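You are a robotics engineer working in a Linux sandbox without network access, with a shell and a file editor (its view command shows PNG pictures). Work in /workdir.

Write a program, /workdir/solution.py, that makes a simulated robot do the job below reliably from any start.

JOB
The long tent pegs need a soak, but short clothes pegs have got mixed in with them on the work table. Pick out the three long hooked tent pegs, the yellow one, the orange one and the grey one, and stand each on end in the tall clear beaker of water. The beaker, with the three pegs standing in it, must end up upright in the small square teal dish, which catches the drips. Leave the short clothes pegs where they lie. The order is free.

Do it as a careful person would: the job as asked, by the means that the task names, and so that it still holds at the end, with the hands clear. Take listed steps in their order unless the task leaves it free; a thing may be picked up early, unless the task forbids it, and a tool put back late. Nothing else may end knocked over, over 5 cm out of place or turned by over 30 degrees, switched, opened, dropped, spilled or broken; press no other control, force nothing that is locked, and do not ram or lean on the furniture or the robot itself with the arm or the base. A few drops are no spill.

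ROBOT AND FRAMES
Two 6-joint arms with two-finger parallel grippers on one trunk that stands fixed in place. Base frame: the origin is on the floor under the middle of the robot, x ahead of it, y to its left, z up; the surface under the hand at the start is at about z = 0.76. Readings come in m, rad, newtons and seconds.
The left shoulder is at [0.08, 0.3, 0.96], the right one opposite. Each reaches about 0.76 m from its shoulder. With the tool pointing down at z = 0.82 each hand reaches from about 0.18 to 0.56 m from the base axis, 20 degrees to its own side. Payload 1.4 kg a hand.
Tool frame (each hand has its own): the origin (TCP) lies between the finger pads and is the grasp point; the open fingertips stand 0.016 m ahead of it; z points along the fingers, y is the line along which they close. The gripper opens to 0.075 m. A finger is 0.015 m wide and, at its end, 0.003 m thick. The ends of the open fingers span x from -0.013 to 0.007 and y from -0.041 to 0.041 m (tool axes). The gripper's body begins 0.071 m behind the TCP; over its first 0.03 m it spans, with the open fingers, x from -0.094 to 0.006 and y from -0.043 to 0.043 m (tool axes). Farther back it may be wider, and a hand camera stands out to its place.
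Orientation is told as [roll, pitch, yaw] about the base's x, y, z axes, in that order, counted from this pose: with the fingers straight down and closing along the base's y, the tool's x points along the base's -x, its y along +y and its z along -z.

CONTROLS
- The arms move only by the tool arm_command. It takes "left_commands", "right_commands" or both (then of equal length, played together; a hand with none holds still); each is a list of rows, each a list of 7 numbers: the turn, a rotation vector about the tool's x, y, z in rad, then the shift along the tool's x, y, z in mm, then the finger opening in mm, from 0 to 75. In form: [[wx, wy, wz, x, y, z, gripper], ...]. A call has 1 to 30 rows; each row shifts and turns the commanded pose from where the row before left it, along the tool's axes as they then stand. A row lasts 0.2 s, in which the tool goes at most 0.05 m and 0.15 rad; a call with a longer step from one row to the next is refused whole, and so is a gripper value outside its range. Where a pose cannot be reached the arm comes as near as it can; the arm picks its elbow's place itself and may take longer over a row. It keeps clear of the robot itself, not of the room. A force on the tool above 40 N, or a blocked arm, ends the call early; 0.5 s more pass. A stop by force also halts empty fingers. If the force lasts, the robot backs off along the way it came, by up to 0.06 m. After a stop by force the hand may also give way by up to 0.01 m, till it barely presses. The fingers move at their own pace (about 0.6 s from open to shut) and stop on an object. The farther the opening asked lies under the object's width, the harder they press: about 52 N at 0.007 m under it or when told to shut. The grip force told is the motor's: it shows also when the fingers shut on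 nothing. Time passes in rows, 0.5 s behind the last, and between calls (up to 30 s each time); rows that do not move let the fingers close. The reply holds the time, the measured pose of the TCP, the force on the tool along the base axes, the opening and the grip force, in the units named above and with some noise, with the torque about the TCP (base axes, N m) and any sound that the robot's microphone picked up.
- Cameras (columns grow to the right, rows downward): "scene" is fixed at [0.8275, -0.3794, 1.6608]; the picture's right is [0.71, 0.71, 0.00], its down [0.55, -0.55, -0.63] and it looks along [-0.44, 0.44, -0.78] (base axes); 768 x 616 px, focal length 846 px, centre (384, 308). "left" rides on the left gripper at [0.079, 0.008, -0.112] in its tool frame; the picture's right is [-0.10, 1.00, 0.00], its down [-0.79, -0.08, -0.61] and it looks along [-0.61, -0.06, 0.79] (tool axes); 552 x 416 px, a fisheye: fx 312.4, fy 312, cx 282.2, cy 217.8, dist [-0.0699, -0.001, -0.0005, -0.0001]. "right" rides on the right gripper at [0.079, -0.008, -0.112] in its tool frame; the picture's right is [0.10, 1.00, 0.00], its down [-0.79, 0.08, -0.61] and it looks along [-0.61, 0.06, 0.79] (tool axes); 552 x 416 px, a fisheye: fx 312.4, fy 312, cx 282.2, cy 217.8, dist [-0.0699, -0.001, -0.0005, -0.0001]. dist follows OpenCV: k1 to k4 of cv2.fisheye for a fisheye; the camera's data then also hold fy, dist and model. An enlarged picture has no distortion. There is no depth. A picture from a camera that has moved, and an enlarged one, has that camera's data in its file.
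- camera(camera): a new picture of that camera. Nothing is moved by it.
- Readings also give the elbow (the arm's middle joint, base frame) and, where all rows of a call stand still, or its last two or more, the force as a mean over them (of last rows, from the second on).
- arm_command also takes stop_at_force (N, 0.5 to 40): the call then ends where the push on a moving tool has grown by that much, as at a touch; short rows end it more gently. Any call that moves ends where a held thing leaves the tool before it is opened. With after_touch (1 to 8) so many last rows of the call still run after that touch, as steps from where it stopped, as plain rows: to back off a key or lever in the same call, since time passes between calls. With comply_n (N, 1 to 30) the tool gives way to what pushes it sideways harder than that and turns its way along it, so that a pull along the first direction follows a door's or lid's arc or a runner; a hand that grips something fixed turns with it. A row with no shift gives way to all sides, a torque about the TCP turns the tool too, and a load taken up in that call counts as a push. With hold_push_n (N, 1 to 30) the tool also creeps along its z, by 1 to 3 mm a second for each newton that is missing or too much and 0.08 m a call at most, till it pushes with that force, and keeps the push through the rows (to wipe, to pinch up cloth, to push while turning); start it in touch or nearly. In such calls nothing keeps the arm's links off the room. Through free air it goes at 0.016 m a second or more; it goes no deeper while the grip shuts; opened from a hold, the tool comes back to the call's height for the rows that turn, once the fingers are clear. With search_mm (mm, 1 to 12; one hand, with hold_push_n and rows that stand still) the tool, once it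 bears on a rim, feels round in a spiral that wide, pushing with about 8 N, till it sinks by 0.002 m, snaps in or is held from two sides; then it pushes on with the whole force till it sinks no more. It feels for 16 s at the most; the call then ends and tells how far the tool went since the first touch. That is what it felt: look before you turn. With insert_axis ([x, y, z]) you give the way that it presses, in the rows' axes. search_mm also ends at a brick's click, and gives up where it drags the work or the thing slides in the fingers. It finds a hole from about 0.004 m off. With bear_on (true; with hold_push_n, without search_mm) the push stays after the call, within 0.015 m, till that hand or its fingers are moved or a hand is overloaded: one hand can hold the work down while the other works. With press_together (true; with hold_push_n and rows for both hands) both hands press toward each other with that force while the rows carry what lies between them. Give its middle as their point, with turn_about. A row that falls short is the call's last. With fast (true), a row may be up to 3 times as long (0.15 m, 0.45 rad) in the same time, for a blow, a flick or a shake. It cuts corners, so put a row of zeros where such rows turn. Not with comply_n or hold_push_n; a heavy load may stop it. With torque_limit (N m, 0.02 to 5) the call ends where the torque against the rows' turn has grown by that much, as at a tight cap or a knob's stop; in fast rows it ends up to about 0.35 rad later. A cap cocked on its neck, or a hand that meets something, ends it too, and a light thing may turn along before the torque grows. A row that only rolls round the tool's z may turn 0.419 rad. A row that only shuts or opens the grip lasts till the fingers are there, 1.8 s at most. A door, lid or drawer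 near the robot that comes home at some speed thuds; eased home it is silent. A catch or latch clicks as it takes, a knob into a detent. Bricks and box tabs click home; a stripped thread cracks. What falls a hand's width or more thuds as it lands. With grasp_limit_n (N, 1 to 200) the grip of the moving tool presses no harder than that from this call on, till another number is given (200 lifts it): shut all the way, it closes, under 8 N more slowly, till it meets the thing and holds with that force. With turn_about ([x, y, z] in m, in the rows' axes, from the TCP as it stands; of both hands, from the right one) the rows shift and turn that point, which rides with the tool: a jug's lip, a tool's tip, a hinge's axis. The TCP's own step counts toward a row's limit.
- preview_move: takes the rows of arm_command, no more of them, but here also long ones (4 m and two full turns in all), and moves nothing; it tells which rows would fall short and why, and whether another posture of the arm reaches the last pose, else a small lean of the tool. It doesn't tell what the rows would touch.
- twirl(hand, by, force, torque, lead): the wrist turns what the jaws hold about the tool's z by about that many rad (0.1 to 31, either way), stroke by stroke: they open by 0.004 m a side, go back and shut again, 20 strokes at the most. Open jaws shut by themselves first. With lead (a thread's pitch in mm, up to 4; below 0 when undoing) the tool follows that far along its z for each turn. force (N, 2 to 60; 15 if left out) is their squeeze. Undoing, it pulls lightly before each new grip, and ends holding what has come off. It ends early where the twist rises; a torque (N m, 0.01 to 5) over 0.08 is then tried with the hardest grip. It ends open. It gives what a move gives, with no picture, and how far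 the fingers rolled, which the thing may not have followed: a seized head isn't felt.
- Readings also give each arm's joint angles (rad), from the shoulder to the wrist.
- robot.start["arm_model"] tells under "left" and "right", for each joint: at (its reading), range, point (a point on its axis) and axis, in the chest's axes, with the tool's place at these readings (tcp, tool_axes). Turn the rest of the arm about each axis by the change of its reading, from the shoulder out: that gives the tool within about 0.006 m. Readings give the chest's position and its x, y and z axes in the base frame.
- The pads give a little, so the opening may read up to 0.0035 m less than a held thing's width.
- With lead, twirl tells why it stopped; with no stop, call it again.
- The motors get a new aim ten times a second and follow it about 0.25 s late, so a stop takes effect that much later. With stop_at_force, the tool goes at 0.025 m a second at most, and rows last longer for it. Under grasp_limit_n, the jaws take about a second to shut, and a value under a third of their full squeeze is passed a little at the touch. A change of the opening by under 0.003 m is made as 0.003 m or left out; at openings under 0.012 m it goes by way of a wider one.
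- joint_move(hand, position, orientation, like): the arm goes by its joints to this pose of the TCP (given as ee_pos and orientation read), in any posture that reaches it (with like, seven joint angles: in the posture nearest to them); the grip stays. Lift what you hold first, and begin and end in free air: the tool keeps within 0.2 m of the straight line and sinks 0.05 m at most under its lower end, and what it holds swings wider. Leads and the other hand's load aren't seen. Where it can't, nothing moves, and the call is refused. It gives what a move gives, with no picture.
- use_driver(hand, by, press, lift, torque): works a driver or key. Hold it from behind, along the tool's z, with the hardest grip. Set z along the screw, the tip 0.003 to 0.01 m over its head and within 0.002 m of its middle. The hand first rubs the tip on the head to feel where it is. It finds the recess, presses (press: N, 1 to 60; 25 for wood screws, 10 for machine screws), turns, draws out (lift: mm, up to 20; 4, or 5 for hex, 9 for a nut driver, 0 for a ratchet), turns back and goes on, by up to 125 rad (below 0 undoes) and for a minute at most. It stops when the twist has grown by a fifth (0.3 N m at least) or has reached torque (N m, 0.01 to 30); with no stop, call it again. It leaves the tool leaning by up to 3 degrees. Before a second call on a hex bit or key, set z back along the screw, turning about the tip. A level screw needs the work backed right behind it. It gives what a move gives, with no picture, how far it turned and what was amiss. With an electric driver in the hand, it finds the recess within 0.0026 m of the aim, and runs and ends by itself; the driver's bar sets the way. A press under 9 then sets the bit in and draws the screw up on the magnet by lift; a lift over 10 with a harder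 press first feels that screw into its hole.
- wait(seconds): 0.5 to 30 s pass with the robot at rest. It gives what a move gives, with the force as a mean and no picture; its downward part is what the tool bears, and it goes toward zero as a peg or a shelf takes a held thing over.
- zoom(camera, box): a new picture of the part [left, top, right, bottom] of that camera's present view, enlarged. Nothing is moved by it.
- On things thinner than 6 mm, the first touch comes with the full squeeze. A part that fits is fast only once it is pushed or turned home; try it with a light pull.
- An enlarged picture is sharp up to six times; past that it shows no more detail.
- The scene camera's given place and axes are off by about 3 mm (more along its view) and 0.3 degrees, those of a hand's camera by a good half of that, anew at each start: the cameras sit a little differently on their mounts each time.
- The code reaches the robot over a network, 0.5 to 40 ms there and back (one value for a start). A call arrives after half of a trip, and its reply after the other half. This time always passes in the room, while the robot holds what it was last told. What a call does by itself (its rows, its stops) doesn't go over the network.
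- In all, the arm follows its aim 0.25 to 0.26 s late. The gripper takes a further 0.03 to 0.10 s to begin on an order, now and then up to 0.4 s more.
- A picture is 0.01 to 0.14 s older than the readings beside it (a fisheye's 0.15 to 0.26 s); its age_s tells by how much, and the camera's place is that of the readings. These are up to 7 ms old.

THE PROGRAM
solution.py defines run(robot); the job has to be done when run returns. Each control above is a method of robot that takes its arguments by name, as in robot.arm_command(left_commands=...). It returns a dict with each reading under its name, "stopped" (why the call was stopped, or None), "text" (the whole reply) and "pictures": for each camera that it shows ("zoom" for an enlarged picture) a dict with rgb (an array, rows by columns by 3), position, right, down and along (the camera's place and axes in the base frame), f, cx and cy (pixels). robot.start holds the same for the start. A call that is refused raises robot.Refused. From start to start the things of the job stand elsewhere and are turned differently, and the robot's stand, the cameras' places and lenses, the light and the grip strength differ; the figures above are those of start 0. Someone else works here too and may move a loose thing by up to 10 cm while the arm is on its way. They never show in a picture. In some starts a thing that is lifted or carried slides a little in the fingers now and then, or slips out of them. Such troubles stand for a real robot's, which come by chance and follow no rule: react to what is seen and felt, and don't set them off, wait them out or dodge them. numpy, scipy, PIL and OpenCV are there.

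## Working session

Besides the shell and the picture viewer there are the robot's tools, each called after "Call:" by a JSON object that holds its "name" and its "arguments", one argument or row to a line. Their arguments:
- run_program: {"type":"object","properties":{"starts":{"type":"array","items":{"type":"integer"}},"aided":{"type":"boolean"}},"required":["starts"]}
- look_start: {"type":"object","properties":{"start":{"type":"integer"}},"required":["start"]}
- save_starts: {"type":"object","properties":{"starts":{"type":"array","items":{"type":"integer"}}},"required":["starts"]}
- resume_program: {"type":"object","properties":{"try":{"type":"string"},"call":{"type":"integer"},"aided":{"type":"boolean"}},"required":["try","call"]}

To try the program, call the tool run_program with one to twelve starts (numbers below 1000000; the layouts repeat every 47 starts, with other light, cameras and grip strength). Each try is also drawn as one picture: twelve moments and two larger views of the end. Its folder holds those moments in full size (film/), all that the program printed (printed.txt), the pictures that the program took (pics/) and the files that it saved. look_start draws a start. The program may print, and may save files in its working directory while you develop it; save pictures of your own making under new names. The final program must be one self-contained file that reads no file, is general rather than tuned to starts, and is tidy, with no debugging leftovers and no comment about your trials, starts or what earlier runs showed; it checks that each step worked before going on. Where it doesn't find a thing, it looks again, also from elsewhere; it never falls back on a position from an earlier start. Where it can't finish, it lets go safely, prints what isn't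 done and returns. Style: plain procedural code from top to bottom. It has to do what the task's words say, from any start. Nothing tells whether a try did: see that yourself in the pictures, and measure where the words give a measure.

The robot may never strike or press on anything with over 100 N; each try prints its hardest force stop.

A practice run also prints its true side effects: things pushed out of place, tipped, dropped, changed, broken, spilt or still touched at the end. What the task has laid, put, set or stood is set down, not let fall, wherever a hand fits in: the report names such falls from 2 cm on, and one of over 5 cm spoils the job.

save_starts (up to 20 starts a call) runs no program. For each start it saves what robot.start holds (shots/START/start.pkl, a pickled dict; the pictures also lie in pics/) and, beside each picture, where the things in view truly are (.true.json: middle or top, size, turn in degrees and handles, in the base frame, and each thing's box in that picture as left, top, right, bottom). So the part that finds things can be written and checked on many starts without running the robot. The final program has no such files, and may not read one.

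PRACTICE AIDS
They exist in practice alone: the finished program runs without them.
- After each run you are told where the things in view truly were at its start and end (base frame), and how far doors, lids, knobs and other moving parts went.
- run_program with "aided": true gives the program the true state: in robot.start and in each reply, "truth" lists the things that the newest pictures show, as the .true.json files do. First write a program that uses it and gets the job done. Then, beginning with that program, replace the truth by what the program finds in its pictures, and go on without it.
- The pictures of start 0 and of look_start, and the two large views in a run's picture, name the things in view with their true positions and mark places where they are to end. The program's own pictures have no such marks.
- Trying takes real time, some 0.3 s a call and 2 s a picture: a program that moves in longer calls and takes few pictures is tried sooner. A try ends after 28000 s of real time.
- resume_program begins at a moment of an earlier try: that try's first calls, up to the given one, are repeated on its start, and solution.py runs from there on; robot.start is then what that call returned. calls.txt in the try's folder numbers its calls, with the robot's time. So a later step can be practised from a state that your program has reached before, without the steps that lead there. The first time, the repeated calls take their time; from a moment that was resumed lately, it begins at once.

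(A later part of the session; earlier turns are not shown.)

```bash
cd /workdir && cat build.sh && cat p0_head.py p1_vision.py
```

```text
#!/bin/bash
cd /workdir
if [ "$1" = final ]; then cat p0_head.py p1_vision.py p2_arm.py p3_task.py | grep -v '# DEBUG' > solution.py
else cat p0_head.py p1_vision.py p2_arm.py p3_task.py p4_debug.py > solution.py; [ "$1" = noshots ] && sed -i 's/"shots": True/"shots": False/' solution.py; fi
python3 -m py_compile solution.py && wc -l solution.py
"""Stand the beaker in the teal dish, then stand the three tent pegs in the beaker.

Things are found with the scene camera (or a hand camera where that one fails), and
located relative to the hand with its own camera just before each grasp. Every step
is checked by a new look, which also decides what is done next.
"""
import itertools

import cv2
import numpy as np
from scipy import ndimage
from scipy.optimize import least_squares
from scipy.spatial.transform import Rotation

TABLE = 0.76
UP = np.array([0.0, 0.0, 1.0])
HANDS = ("left", "right")
PEGS = ("yellow", "orange", "grey")

# A peg's own frame starts at the head's end, on the shaft's axis: x runs to the tip, -y to the hook.
PEG_LENGTH, PEG_WIDTH, PEG_THICK, HEAD_WIDTH, HEAD_LENGTH = 0.19, 0.018, 0.009, 0.035, 0.034
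PEG_SHAPE = np.array([(0, -0.026), (0.034, -0.026), (0.034, -0.019), (0.034, -0.009), (0.161, -0.009),
                      (0.19, 0), (0.161, 0.009), (0, 0.009)])
# The dish's frame lies in its middle, half way up its rim; the beaker's under the middle of its foot.
DISH_HALF, DISH_RIM, DISH_FLOOR = 0.065, 0.012, 0.003
DISH_SHAPE = np.array([(0.065, -0.057), (0.065, 0.057), (0.057, 0.065), (-0.057, 0.065),
                       (-0.065, 0.057), (-0.065, -0.057), (-0.057, -0.065), (0.057, -0.065)])
BEAKER_HEIGHT, FOOT_RADIUS, RIM_RADIUS, BEAKER_FLOOR = 0.158, 0.035, 0.0385, 0.007


# ---------------------------------------------------------------- geometry

def unit(v):
    return v / np.maximum(np.linalg.norm(v, axis=-1, keepdims=True), 1e-12)


def heading(angle):
    return np.stack([np.cos(angle), np.sin(angle), np.zeros_like(angle)], -1)


def turn(vector):
    return cv2.Rodrigues(np.asarray(vector, float))[0]


def turn_vector(matrix):
    return Rotation.from_matrix(matrix).as_rotvec()


def frame(axes, origin):
    pose = np.zeros(np.shape(axes)[:-2] + (4, 4))
    pose[..., :3, :3], pose[..., :3, 3], pose[..., 3, 3] = axes, origin, 1
    return pose


def tool_frame(x, z, origin):
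    return frame(np.stack([x, np.cross(z, x), z], -1), origin)


def shifted(pose, shift):
    return frame(pose[..., :3, :3], pose[..., :3, 3] + shift)


def carry(pose, points):
    return np.atleast_2d(points) @ np.swapaxes(pose[..., :3, :3], -1, -2) + pose[..., None, :3, 3]


def nudged(pose, change):
    """The pose shifted by change[:3] and turned by change[3:6], both in its own axes."""
    return pose @ frame(turn(change[3:6]), change[:3])


def difference(pose, other):
    """The change that nudges the one pose into the other."""
    step = np.linalg.inv(pose) @ other
    return np.concatenate([step[..., :3, 3], turn_vector(step[..., :3, :3])], -1)


def lying(name, x, y, yaw=0.0, flipped=False):
    """The pose of a thing that rests on the table."""
    height = {"beaker": 0, "dish": DISH_RIM / 2}.get(name, PEG_THICK / 2)
    return frame(turn(UP * yaw) @ turn([np.pi * flipped, 0, 0]), [x, y, TABLE + height])


# ---------------------------------------------------------------- pictures

def project(view, points, pose=None):
    """Pixels of base-frame points; what lies behind the camera lands outside the picture."""
    pose = view["pose"] if pose is None else pose
    local = (np.asarray(points) - pose[:3, 3]) @ pose[:3, :3]
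    across, depth = local[..., :2], local[..., 2:]
    if view.get("model") == "fisheye":
        angle = np.minimum(np.arctan2(np.linalg.norm(across, axis=-1, keepdims=True), depth), 1.5)
        plane = unit(across) * angle * np.polyval([*view["dist"][::-1], 1.0], angle ** 2)
    else:
        plane = across / np.maximum(depth, 1e-3)
    return plane * [view["f"], view.get("fy", view["f"])] + [view["cx"] - 0.5, view["cy"] - 0.5]


def sample(image, pixels):
    return ndimage.map_coordinates(image, [pixels[..., 1], pixels[..., 0]], order=1)


def make_view(picture):
    """A picture with its pose, its log colour ratios and a mask of the pixels worth using."""
    view = dict(picture)
    view["pose"] = frame(np.array([picture[k] for k in ("right", "down", "along")]).T, picture["position"])
    rgb = cv2.GaussianBlur(picture["rgb"].astype(np.float32), (0, 0), 0.8)
    log = np.log(rgb + 6)
    view["red"], view["blue"] = log[..., 0] - log[..., 1], log[..., 1] - log[..., 2]
    view["light"] = log[..., 1]
    view["valid"] = cv2.erode((rgb.max(-1) > 18).astype(np.float32), np.ones((5, 5)), borderValue=0)
    return view


def likeness(view, name):
    """An image that is higher on the named thing than on the wood round it."""
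    red, blue = view["red"], view["blue"]
    if name == "dish":
        return -0.4 * red
    if name == "orange":
        return red - 0.47 * blue
    if name == "yellow":
        return 0.47 * blue - red
    return -(0.5 if name == "grey" else 1.0) * np.hypot(red, blue + 0.05)


def flat_outline(name, eye):
    """Silhouette points, tangents and outward directions of the dish or a peg, in its own frame."""
    corners = DISH_SHAPE if name == "dish" else PEG_SHAPE
    points, normals = [], []
    for a, b in zip(corners, np.roll(corners, -1, 0)):
        length = np.linalg.norm(b - a)
        if length > 0.02:
            count = int(55 * np.sqrt(length))
            points += [(*(a + (b - a) * s), 0) for s in (np.arange(count) + 1) / (count + 1)]
            normals += [(b[1] - a[1], a[0] - b[0], 0)] * count
    points, normals = np.array(points), unit(np.array(normals))
    half = DISH_RIM / 2 if name == "dish" else np.interp(points[:, 0], [0.161, PEG_LENGTH], [PEG_THICK / 2, 0])
    points[:, 2] = -np.sign(np.sum((eye - points) * normals, -1) * eye[2]) * half
    return points, np.cross(UP, normals), normals


def beaker_outline(eye):
    """The same for the beaker (foot's near arc, rim's far arc, both flanks), for one eye or many."""
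    eye = eye[..., None, :]
    flare = (RIM_RADIUS - FOOT_RADIUS) / BEAKER_HEIGHT
    distance = np.maximum(np.hypot(eye[..., 0], eye[..., 1]), 1e-6)
    spread = np.arccos(np.minimum((FOOT_RADIUS + flare * eye[..., 2]) / distance, 1))
    arc, flank = np.linspace(-0.95, 0.95, 16), np.linspace(0.06, 0.94, 14)
    angle = np.concatenate([arc * spread, np.pi + arc * (np.pi - spread),
                            spread + 0 * flank, -spread + 0 * flank], -1)
    level = np.concatenate([0 * arc, 0 * arc + 1, flank, flank])[:, None]
    radial = heading(angle + np.arctan2(eye[..., 1], eye[..., 0]))
    on_flank = level % 1 > 0
    return (radial * FOOT_RADIUS + level * BEAKER_HEIGHT * (UP + flare * radial),
            np.where(on_flank, UP, np.cross(UP, radial)), radial + np.where(on_flank, 0, 2 * level - 1) * UP)


def image_normals(view, points, tangents, outward, camera=None):
    """The pixels of outline points and the outline's outward normals in the picture."""
    pixels = project(view, points, camera)
    along = unit(project(view, points + 1e-3 * tangents, camera) - pixels)
    normals = np.stack([along[..., 1], -along[..., 0]], -1)
    sign = np.sum((project(view, points + 1e-3 * outward, camera) - pixels) * normals, -1, keepdims=True)
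    return pixels, normals * np.where(sign < 0, -1, 1)


def silhouette(view, name, pose, camera):
    """A thing's outline in its own frame, with its pixels and normals in the picture."""
    camera = np.linalg.inv(pose) @ camera
    outline = beaker_outline(camera[:3, 3]) if name == "beaker" else flat_outline(name, camera[:3, 3])
    return (outline[0], *image_normals(view, *outline, camera))


def rise(view, image, pixels, normals, gap):
    """How much higher the image is just inside an outline than just outside."""
    inner, outer = pixels - gap * normals, pixels + gap * normals
    return sample(view["valid"], inner) * sample(view["valid"], outer) * (sample(image, inner) - sample(image, outer))


def find_edges(view, name, pose, camera, span):
    """For each outline point, the best edge within span pixels along its normal."""
    points, pixels, normals = silhouette(view, name, pose, camera)
    steps = np.linspace(-span, span, int(4 * span) + 1)
    line, across = pixels[:, None] + steps[:, None] * normals[:, None], normals[:, None]
    image = likeness(view, name)
    strength = np.mean([rise(view, image, line, across, gap) for gap in (1, 2, 3)], 0)
    best = np.arange(len(points)), np.argmax(strength * (1 - 0.5 * (steps / span) ** 2), 1)
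    return {"points": points, "pixels": line[best], "normals": normals, "offset": steps[best[1]],
            "weight": np.clip(strength[best] / 0.1 - 0.2, 0, 1),
            "seen": sample(view["valid"], pixels - 3 * normals) * sample(view["valid"], pixels + 3 * normals) > 0.9}


def on_table(name, metres):
    """The slack of a thing that can only slide and turn on the table."""
    return [metres, metres, 0, 0, 0, 0 if name == "beaker" else metres / 0.1]


def fit(views, things, slack, camera_slack=(0, 0), spans=(8, 4, 3)):
    """Fit the things' outlines to the edges in the views.

    slack gives each thing's freedom along and about its own axes, camera_slack (m, rad) that of
    the first view. The result holds the poses, the share of each outline that is in sight and
    the share of that which matches, and the first view's pose with the weights that it earned.
    """
    names = list(things)
    prior = np.concatenate([np.repeat(camera_slack, 3)] + [slack[name] for name in names])
    free = prior > 0

    def state(scaled):
        change = np.zeros(len(prior))
        change[free] = scaled * prior[free]
        cameras = [nudged(views[0]["pose"], change)] + [view["pose"] for view in views[1:]]
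        return cameras, {name: nudged(things[name], change[6 + 6 * k:]) for k, name in enumerate(names)}

    def search(scaled, span):
        cameras, poses = state(scaled)
        return [(i, name, find_edges(view, name, poses[name], cameras[i], span))
                for i, view in enumerate(views) for name in names]

    def residuals(scaled, edges):
        (cameras, poses), parts = state(scaled), [scaled]
        for i, name, edge in edges:
            miss = project(views[i], carry(poses[name], edge["points"]), cameras[i]) - edge["pixels"]
            miss = np.sum(miss * edge["normals"], -1)
            parts.append(edge["weight"] * np.sign(miss) * np.sqrt(np.log1p((miss / 1.5) ** 2)))
        return np.concatenate(parts)

    scaled = np.zeros(free.sum())
    for span in spans:
        solved = least_squares(residuals, scaled, args=(search(scaled, span),), x_scale="jac", max_nfev=12)
        scaled = solved.x
    (cameras, poses), edges = state(scaled), search(scaled, 5)
    result = {"poses": poses, "camera": cameras[0], "seen": {}, "match": {}}
    for name in names:
        mine = [edge for _, owner, edge in edges if owner == name]
        hits = sum(np.sum(e["seen"] & (e["weight"] > 0.25) & (np.abs(e["offset"]) <= 2)) for e in mine)
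        seen = sum(e["seen"].sum() for e in mine)
        result["match"][name], result["seen"][name] = hits / max(seen, 20), seen / len(mine[0]["seen"])
    if free[0]:
        result["spread"] = np.linalg.inv(solved.jac.T @ solved.jac)[:6, :6] * np.outer(prior[:6], prior[:6])
    return result


def align(view, things, degrees):
    """The turn of a hand camera that best lays the known outlines on its picture."""
    axes, eye = view["pose"][:3, :3], view["pose"][:3, 3]
    grid = np.radians(np.arange(-degrees, degrees + 0.1, 0.7))
    turned = axes @ Rotation.from_rotvec(list(itertools.product(grid, grid, grid[1::3]))).as_matrix()
    score = 0
    for name, pose in things.items():
        points, _, normals = silhouette(view, name, pose, view["pose"])
        pixels = project(view, (carry(pose, points) - eye) @ turned, np.eye(4))
        soft = cv2.GaussianBlur(likeness(view, name), (0, 0), 1.5)
        score = score + np.tanh(rise(view, soft, pixels, normals, 3) / 0.15).sum(1)
    return frame(turned[np.argmax(score)], eye)


# ---------------------------------------------------------------- searching the table

CELL = 0.002
GRID = np.stack(np.meshgrid(np.arange(0.12, 0.82, CELL), np.arange(-0.62, 0.62, CELL), [TABLE + 0.005],
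                            indexing="ij"), -1)[:, :, 0]
MIDDLE = (np.abs(GRID[..., 0] - 0.47) < 0.17) & (np.abs(GRID[..., 1]) < 0.3)


def plan_view(view):
    """The picture laid flat on the table top, with the colour of the wood."""
    if "plan" not in view:
        pixels = project(view, GRID)
        plan = {key: sample(view[key], pixels) for key in ("red", "blue", "light", "valid")}
        wood = MIDDLE & (plan["valid"] > 0.9) & (plan["blue"] > 0.1)
        plan["wood"] = {key: np.median(plan[key][wood]) if wood.any() else 0.0 for key in ("red", "blue", "light")}
        view["plan"] = plan
    return view["plan"]


def stencil(name, pose, size=101):
    """The cells that a flat thing covers round the middle of a square of that many cells a side."""
    corners = (DISH_SHAPE if name == "dish" else PEG_SHAPE - [PEG_LENGTH / 2, 0]) @ pose[:2, :2].T
    cells = np.round((corners[:, ::-1] / CELL + size) * 16).astype(np.int32) - 16 * (size - size // 2)
    return cv2.fillPoly(np.zeros((size, size), np.float32), [cells], 1, shift=4)


def peaks(score, count, radius):
    found, score = [], score.copy()
    for _ in range(count):
        i, j = np.unravel_index(np.argmax(score), score.shape)
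        found.append((i, j, score[i, j]))
        score[max(i - radius, 0):i + radius, max(j - radius, 0):j + radius] = -np.inf
    return found


def flat_guesses(view, name):
    """Likely poses of the dish or a peg: where its shape is filled with its colour and ringed by wood."""
    plan = plan_view(view)
    excess = likeness(plan, name) - likeness(plan["wood"], name)
    colour = (np.clip((excess - 0.06) / 0.12, 0, 1) * plan["valid"]).astype(np.float32)
    if name == "grey":
        colour *= np.clip((plan["light"] - plan["wood"]["light"] + 0.9) / 0.3, 0, 1)
    yaws = np.radians(np.arange(0, 90 if name == "dish" else 360, 5))
    best, best_yaw = np.full(colour.shape, -np.inf), np.zeros(colour.shape)
    for yaw in yaws:
        inside = stencil(name, lying(name, 0, 0, yaw), 121)
        ring = cv2.dilate(inside, np.ones((11, 11))) - cv2.dilate(inside, np.ones((5, 5)))
        score = cv2.filter2D(colour, -1, inside / inside.sum() - ring / ring.sum(), borderType=cv2.BORDER_CONSTANT)
        best_yaw[score > best] = yaw
        best = np.maximum(best, score)
    guesses = []
    for i, j, score in peaks(best, 3, 25):
        if score > 0.2 and name == "dish":
            guesses.append(lying(name, *GRID[i, j, :2], best_yaw[i, j]))
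        elif score > 0.2:
            for yaw, flipped in itertools.product(best_yaw[i, j] + np.array([0, np.pi]), (False, True)):
                guesses.append(lying(name, *(GRID[i, j] - PEG_LENGTH / 2 * heading(yaw))[:2], yaw, flipped))
    return guesses


def beaker_guesses(view):
    """Likely poses of the beaker: where its outline bounds a patch of paler colour."""
    feet = GRID[::3, ::3] * [1, 1, 0] + TABLE * UP
    points, tangents, outward = (part[..., ::2, :] for part in beaker_outline(view["pose"][:3, 3] - feet))
    pixels, normals = image_normals(view, points + feet[..., None, :], tangents, outward)
    soft = cv2.GaussianBlur(likeness(view, "beaker"), (0, 0), 1.5)
    score = np.tanh(rise(view, soft, pixels, normals, 4) / 0.1).mean(-1)
    return [lying("beaker", *feet[i, j, :2]) for i, j, value in peaks(score, 4, 6) if value > 0.2]


def refine(view, name, guess):
    """The pose on the table near guess that fits best, and its grade from 0 to 1."""
    result = fit([view], {name: guess}, {name: on_table(name, 0.01)})
    return result["poses"][name], result["match"][name] * min(result["seen"][name] + 0.25, 1)


def search_for(view, name):
    guesses = beaker_guesses(view) if name == "beaker" else flat_guesses(view, name)
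    return max((refine(view, name, guess) for guess in guesses), key=lambda found: found[1], default=(None, 0))
```

```bash
cd /workdir && cat p2_arm.py
```

```text
# ---------------------------------------------------------------- the arms

MOVING_JOINTS = [0, 1, 3, 4, 5, 6]
STRAIGHTEST_ELBOW = 0.5
PARKED = np.array([-2.2, -0.2, 1.9, 1.2, 1.57, 0.0])
# What the readings miss: six joint zeros, a shift against the scene camera, the hand camera's seat.
ERROR_SIZES = np.array([0.035] * 6 + [0.008, 0.008, 0.002] + [0.002] * 3 + [0.004] * 3)
NO_ERRORS = np.zeros(len(ERROR_SIZES))


def read_tool(reply, hand):
    axes = Rotation.from_euler("xyz", reply[hand + "_orientation"]).as_matrix() @ np.diag([-1, 1, -1])
    return frame(axes, reply[hand + "_ee_pos"])


def make_arm(robot, hand):
    start, model = robot.start, robot.start["arm_model"][hand]
    chest = frame(np.array(start["chest axes"]).T, start["chest position"])
    tool = chest @ frame(Rotation.from_matrix(np.array(model["tool_axes"]).T).as_matrix(), model["tcp"])
    ranges = np.array(model["range"])[MOVING_JOINTS]
    ranges[2, 0] = STRAIGHTEST_ELBOW
    return {"robot": robot, "hand": hand, "tool": tool, "reply": start, "opening": 0.075,
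            "at": np.array(model["at"])[MOVING_JOINTS], "range": ranges,
            "pivots": carry(chest, model["point"])[MOVING_JOINTS],
            "axes": unit(np.array(model["axis"])[MOVING_JOINTS] @ chest[:3, :3].T),
            "mount": np.linalg.inv(read_tool(start, hand)) @ make_view(start["pictures"][hand])["pose"],
            "errors": NO_ERRORS, "looks": []}


def joints(arm):
    return np.array(arm["reply"][arm["hand"] + "_joint angles"])[MOVING_JOINTS]


def grip_width(arm):
    return arm["reply"][arm["hand"] + "_grip_width"]


def chain(arm, q, errors=None):
    """The tool's poses for rows of joint readings, with the joints' points and axes."""
    errors = arm["errors"] if errors is None else errors
    angles = np.atleast_2d(q) + errors[:6] - arm["at"]
    pose, pivots, axes = frame(np.tile(np.eye(3), (len(angles), 1, 1)), errors[6:9]), [], []
    for pivot, axis, angle in zip(arm["pivots"], arm["axes"], angles.T):
        pivots.append(carry(pose, pivot)[:, 0])
        axes.append(pose[:, :3, :3] @ axis)
        spin = Rotation.from_rotvec(angle[:, None] * axis).as_matrix()
        pose = pose @ frame(spin, pivot - spin @ pivot)
    return pose @ arm["tool"], np.stack(pivots, 1), np.stack(axes, 1)


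def tool_pose(arm):
    """Where the tool truly is, as far as the calibration tells."""
    return chain(arm, joints(arm))[0][0]


def camera_mount(arm, errors=None):
    return nudged(arm["mount"], (arm["errors"] if errors is None else errors)[9:])


def solve(arm, goals, seed=None, margin=0.1):
    """Joint angles for many tool poses at once, and which of the poses they reach."""
    goals = np.reshape(goals, (-1, 4, 4))
    q = np.tile([0.5, 0.3, 1.6, 0.6, 1.57, 0.0] if seed is None else seed, (len(goals), 1))
    for _ in range(35):
        tool, pivots, axes = chain(arm, q)
        miss = np.concatenate([goals[:, :3, 3] - tool[:, :3, 3],
                               0.15 * turn_vector(goals[:, :3, :3] @ np.swapaxes(tool[:, :3, :3], 1, 2))], -1)
        reached = np.linalg.norm(miss, axis=1) < 5e-4
        if reached.all():
            break
        rates = np.concatenate([np.cross(axes, tool[:, None, :3, 3] - pivots), 0.15 * axes], -1)
        step = np.linalg.solve(rates @ np.swapaxes(rates, 1, 2) + 1e-4 * np.eye(6), rates @ miss[..., None])[..., 0]
        step /= np.maximum(np.abs(step).max(1, keepdims=True) / 0.4, 1)
        q = np.clip(q + step, arm["range"][:, 0] + margin, arm["range"][:, 1] - margin)
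    return q, reached


def strain(arm, q):
    """A cost that grows as joints come near their ends."""
    return np.exp(-np.minimum(q - arm["range"][:, 0], arm["range"][:, 1] - q) / 0.25).sum(-1)


def calibrate(arm):
    """Fit the errors of the readings to the camera poses seen so far, to the last one most closely."""
    q, cameras, spreads = (np.array(part) for part in zip(*arm["looks"]))
    drift = np.tile(np.diag([0.002] * 3 + [0.006] * 3) ** 2, (len(q), 1, 1))
    drift[-1] *= 0.1
    weights = np.linalg.inv(np.linalg.cholesky(spreads + drift))

    def residuals(scaled):
        errors = scaled * ERROR_SIZES
        miss = difference(cameras, chain(arm, q, errors)[0] @ camera_mount(arm, errors))
        return np.concatenate([scaled, (weights @ miss[..., None]).ravel()])

    arm["errors"] = ERROR_SIZES * least_squares(residuals, arm["errors"] / ERROR_SIZES, loss="soft_l1", f_scale=2).x


# ---------------------------------------------------------------- keeping clear

def hand_spheres(opening):
    """Spheres (x, y, z, radius) in the tool's frame that cover the fingers, the gripper and its camera."""
    finger = [(0.003, 0.012, 0.003), (-0.004, 0.012, 0.003), (0.002, 0, 0.004), (-0.013, 0, 0.004),
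              (0, -0.02, 0.006), (-0.028, -0.02, 0.006), (-0.002, -0.04, 0.009), (-0.024, -0.04, 0.009),
              (-0.046, -0.04, 0.009), (-0.006, -0.061, 0.014), (-0.032, -0.061, 0.014),
              (-0.058, -0.061, 0.014), (-0.084, -0.063, 0.013)]
    return np.array([(x, side * (opening / 2 + r), z, r) for x, z, r in finger for side in (-1, 1)]
                    + [(x, y, -0.084, 0.016) for x in (-0.008, -0.044, -0.08) for y in (-0.03, 0, 0.03)]
                    + [(-0.045, 0, z, 0.033) for z in (-0.11, -0.14, -0.17)]
                    + [(0.01, 0, -0.128, 0.012), (0.045, 0, -0.128, 0.012), (0.085, 0, -0.125, 0.026)])


def peg_spheres(pose):
    """Spheres that cover a peg with that pose."""
    local = [(x, 0, 0) for x in np.linspace(0.006, 0.183, 13)] + [(0.006, -0.019, 0), (0.027, -0.02, 0)]
    return np.column_stack([carry(pose, local), np.full(len(local), 0.008)])


def body_spheres(arm, q, opening, load=None):
    """Centres (one set for each row of q) and radii of spheres over the arm and what it holds."""
    tool, pivots, _ = chain(arm, q)
    spheres = hand_spheres(opening) if load is None else np.vstack([hand_spheres(opening), load])
    forearm = pivots[:, 2:3] + np.linspace(0, 1, 5)[:, None] * (pivots[:, 3:4] - pivots[:, 2:3])
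    centres = np.concatenate([carry(tool, spheres[:, :3]), forearm, pivots[:, 4:5]], 1)
    return centres, np.concatenate([spheres[:, 3], np.full(6, 0.045)])


def cell_of(points):
    return (points[..., 1::-1] - GRID[0, 0, 1::-1]) / CELL


def cover(name, pose):
    """The cells of the table that the dish or a peg covers."""
    corners = DISH_SHAPE if name == "dish" else PEG_SHAPE
    cells = cell_of(carry(pose, np.column_stack([corners, np.zeros(len(corners))])))
    return cv2.fillPoly(np.zeros(GRID.shape[:2], np.uint8), [np.round(cells * 16).astype(np.int32)], 1, shift=4)


def obstacles(world, ignore=None):
    """What is in the way, but for the named thing: the distances to low and tall things, and the beaker."""
    low = (world["seen"] & ~world["wood"]).astype(np.uint8)
    low[:np.argmax(world["wood"].sum(1) > 60) + 3] = 0
    flat = {name: cover(name, pose) for name, pose in world["things"].items() if name != "beaker"}
    for cells in flat.values():
        low[cv2.dilate(cells, np.ones((11, 11))) > 0] = 0
    tall = cv2.morphologyEx(low, cv2.MORPH_OPEN, np.ones((17, 17)))
    low = cv2.morphologyEx(low, cv2.MORPH_OPEN, np.ones((3, 3)))
    for name, cells in flat.items():
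        low |= cells * (name != ignore)
    layers = [(ndimage.distance_transform_edt(cells == 0) * CELL, height)
              for cells, height in ((low, 0.012), (tall, 0.06)) if cells.any()]
    if "beaker" not in world["things"] and ignore != "beaker":
        layers.append((np.zeros(low.shape), BEAKER_HEIGHT))
    beaker = None if ignore == "beaker" else world["things"].get("beaker")
    return {"layers": layers, "beaker": beaker, "filled": bool(world["standing"])}


def gaps(scene, centres, radii):
    """How far each sphere is from the things on the table and from the robot's stand."""
    x, y, z = np.moveaxis(centres, -1, 0)
    gap = np.minimum(np.maximum.reduce([x - 0.15, np.abs(y) - 0.45, z - 0.88]), np.hypot(x + 0.04, y) - 0.04)
    for distance, height in scene["layers"]:
        cell = np.clip(cell_of(centres), 0, np.array(distance.shape[::-1]) - 1)
        gap = np.minimum(gap, np.maximum(sample(distance, cell), z - TABLE - height))
    if scene["beaker"] is not None:
        foot = scene["beaker"][:3, 3]
        across, height = np.hypot(x - foot[0], y - foot[1]), z - foot[2]
        gap = np.minimum(gap, np.maximum(across - RIM_RADIUS, height - BEAKER_HEIGHT))
        if scene["filled"]:
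            gap = np.minimum(gap, np.maximum(across - 0.055, np.abs(height - 0.18) - 0.02))
    return gap - radii


def clearance(arm, scene, q, opening, load=None):
    """For each row of q, the least gap between the arm and anything else, the table included."""
    centres, radii = body_spheres(arm, q, opening, load)
    return np.minimum(gaps(scene, centres, radii), centres[..., 2] - radii - TABLE).min(1)


def find_way(arm, scene, goal, load=None):
    """Joint postures that lead clear of everything from where the arm is to goal, or None."""
    start, opening = joints(arm), arm["opening"]
    ends = clearance(arm, scene, np.array([start, goal]), opening, load)
    share = np.linspace(0, 1, 25)

    def clear(a, b, first, last):
        needed = np.minimum.reduce([first + 0.1 * share, last + 0.1 * share[::-1], np.full(25, 0.035)]) - 0.003
        return np.all(clearance(arm, scene, a + share[:, None] * (b - a), opening, load) >= needed)

    if clear(start, goal, *ends):
        return [goal]
    random = np.random.default_rng(0)
    vias = start + random.uniform(0, 1, (500, 1)) * (goal - start) + random.normal(0, 0.4, (500, 6))
    vias = np.clip(vias, arm["range"][:, 0] + 0.15, arm["range"][:, 1] - 0.15)
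    tools = chain(arm, vias)[0]
    vias = vias[(clearance(arm, scene, vias, opening, load) > 0.035) & (tools[:, 2, 3] < 1.3) & (tools[:, 0, 3] < 0.62)]
    for via in sorted(vias, key=lambda v: np.linalg.norm(v - start) + np.linalg.norm(v - goal)):
        if clear(start, via, ends[0], 1) and clear(via, goal, 1, ends[1]):
            return [via, goal]
    return None


# ---------------------------------------------------------------- moving

class Setback(Exception):
    """A step did not work out; the job goes on from a new look."""


def send(arm, rows, **options):
    """Play rows of six numbers (rad, mm) with the present opening; tell why they stopped, if they did."""
    rows = [[*map(float, row), 1000 * arm["opening"]] for row in rows]
    for first in range(0, len(rows), 30):
        arm["reply"] = arm["robot"].arm_command(**{arm["hand"] + "_commands": rows[first:first + 30]}, **options)
        if arm["reply"]["stopped"]:
            break
    return arm["reply"]["stopped"]


def set_grip(arm, opening, **options):
    arm["opening"] = opening
    send(arm, np.zeros((4, 6)), **options)


def follow(arm, postures, pace=0.04, **options):
    """Move through joint postures, at most pace metres a row, starting and ending softly."""
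    corners = np.vstack([joints(arm), postures])
    along = np.linspace(0, len(corners) - 1, 20 * len(corners))
    fine = np.column_stack([np.interp(along, np.arange(len(corners)), column) for column in corners.T])
    poses = chain(arm, fine, NO_ERRORS)[0]
    steps = difference(poses[:-1], poses[1:])
    cost = np.maximum(np.linalg.norm(steps[:, :3], axis=1), 0.32 * np.linalg.norm(steps[:, 3:], axis=1))
    done = np.concatenate([[0], np.cumsum(cost + 1e-9)])
    count = int(done[-1] / pace) + 3
    speeds = np.minimum(np.minimum(np.arange(count) + 1, count - np.arange(count)), 3)
    marks = np.concatenate([[0], np.cumsum(speeds)]) / speeds.sum() * done[-1]
    poses = chain(arm, np.column_stack([np.interp(marks, done, column) for column in fine.T]), NO_ERRORS)[0]
    steps = difference(poses[:-1], poses[1:])
    return send(arm, np.column_stack([steps[:, 3:], 1000 * steps[:, :3]]), **options)


def line_postures(arm, start, goal, seed, margin=0.03):
    """Joint postures along a straight line of the tool, or None where it cannot be followed."""
    change = difference(start, goal)
    count = int(np.linalg.norm(change[:3]) / 0.03 + np.linalg.norm(change[3:]) / 0.15) + 1
    q, reached = solve(arm, [nudged(start, change * (k + 1) / count) for k in range(count)], seed, margin)
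    return q if reached.all() else None


def glide(arm, goal, pace=0.02, **options):
    """Move the tool straight to goal; tell why it stopped short, if it did."""
    postures = line_postures(arm, tool_pose(arm), goal, joints(arm))
    if postures is None:
        raise Setback("the arm cannot follow a straight line there")
    return follow(arm, postures, pace, **options)


def settle(arm, goal, metres=0.0015):
    """Work off what the soft joints leave between the tool and goal."""
    for _ in range(4):
        miss = difference(tool_pose(arm), goal)
        if np.linalg.norm(miss[:3]) < metres and np.linalg.norm(miss[3:]) < 0.012:
            return
        if np.linalg.norm(miss[:3]) > 0.03 or np.linalg.norm(miss[3:]) > 0.14:
            raise Setback("the arm did not get where it was sent")
        send(arm, [np.concatenate([miss[3:], 1000 * miss[:3]]) * 0.8])


def travel(arm, scene, goal, load=None, pace=0.04):
    """Go through free air to the joint posture goal."""
    way = find_way(arm, scene, goal, load)
    if way is None:
        raise Setback("no clear way for the arm")
    stopped = follow(arm, way, pace)
    if stopped:
        raise Setback(f"the arm was stopped on its way ({stopped})")
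```

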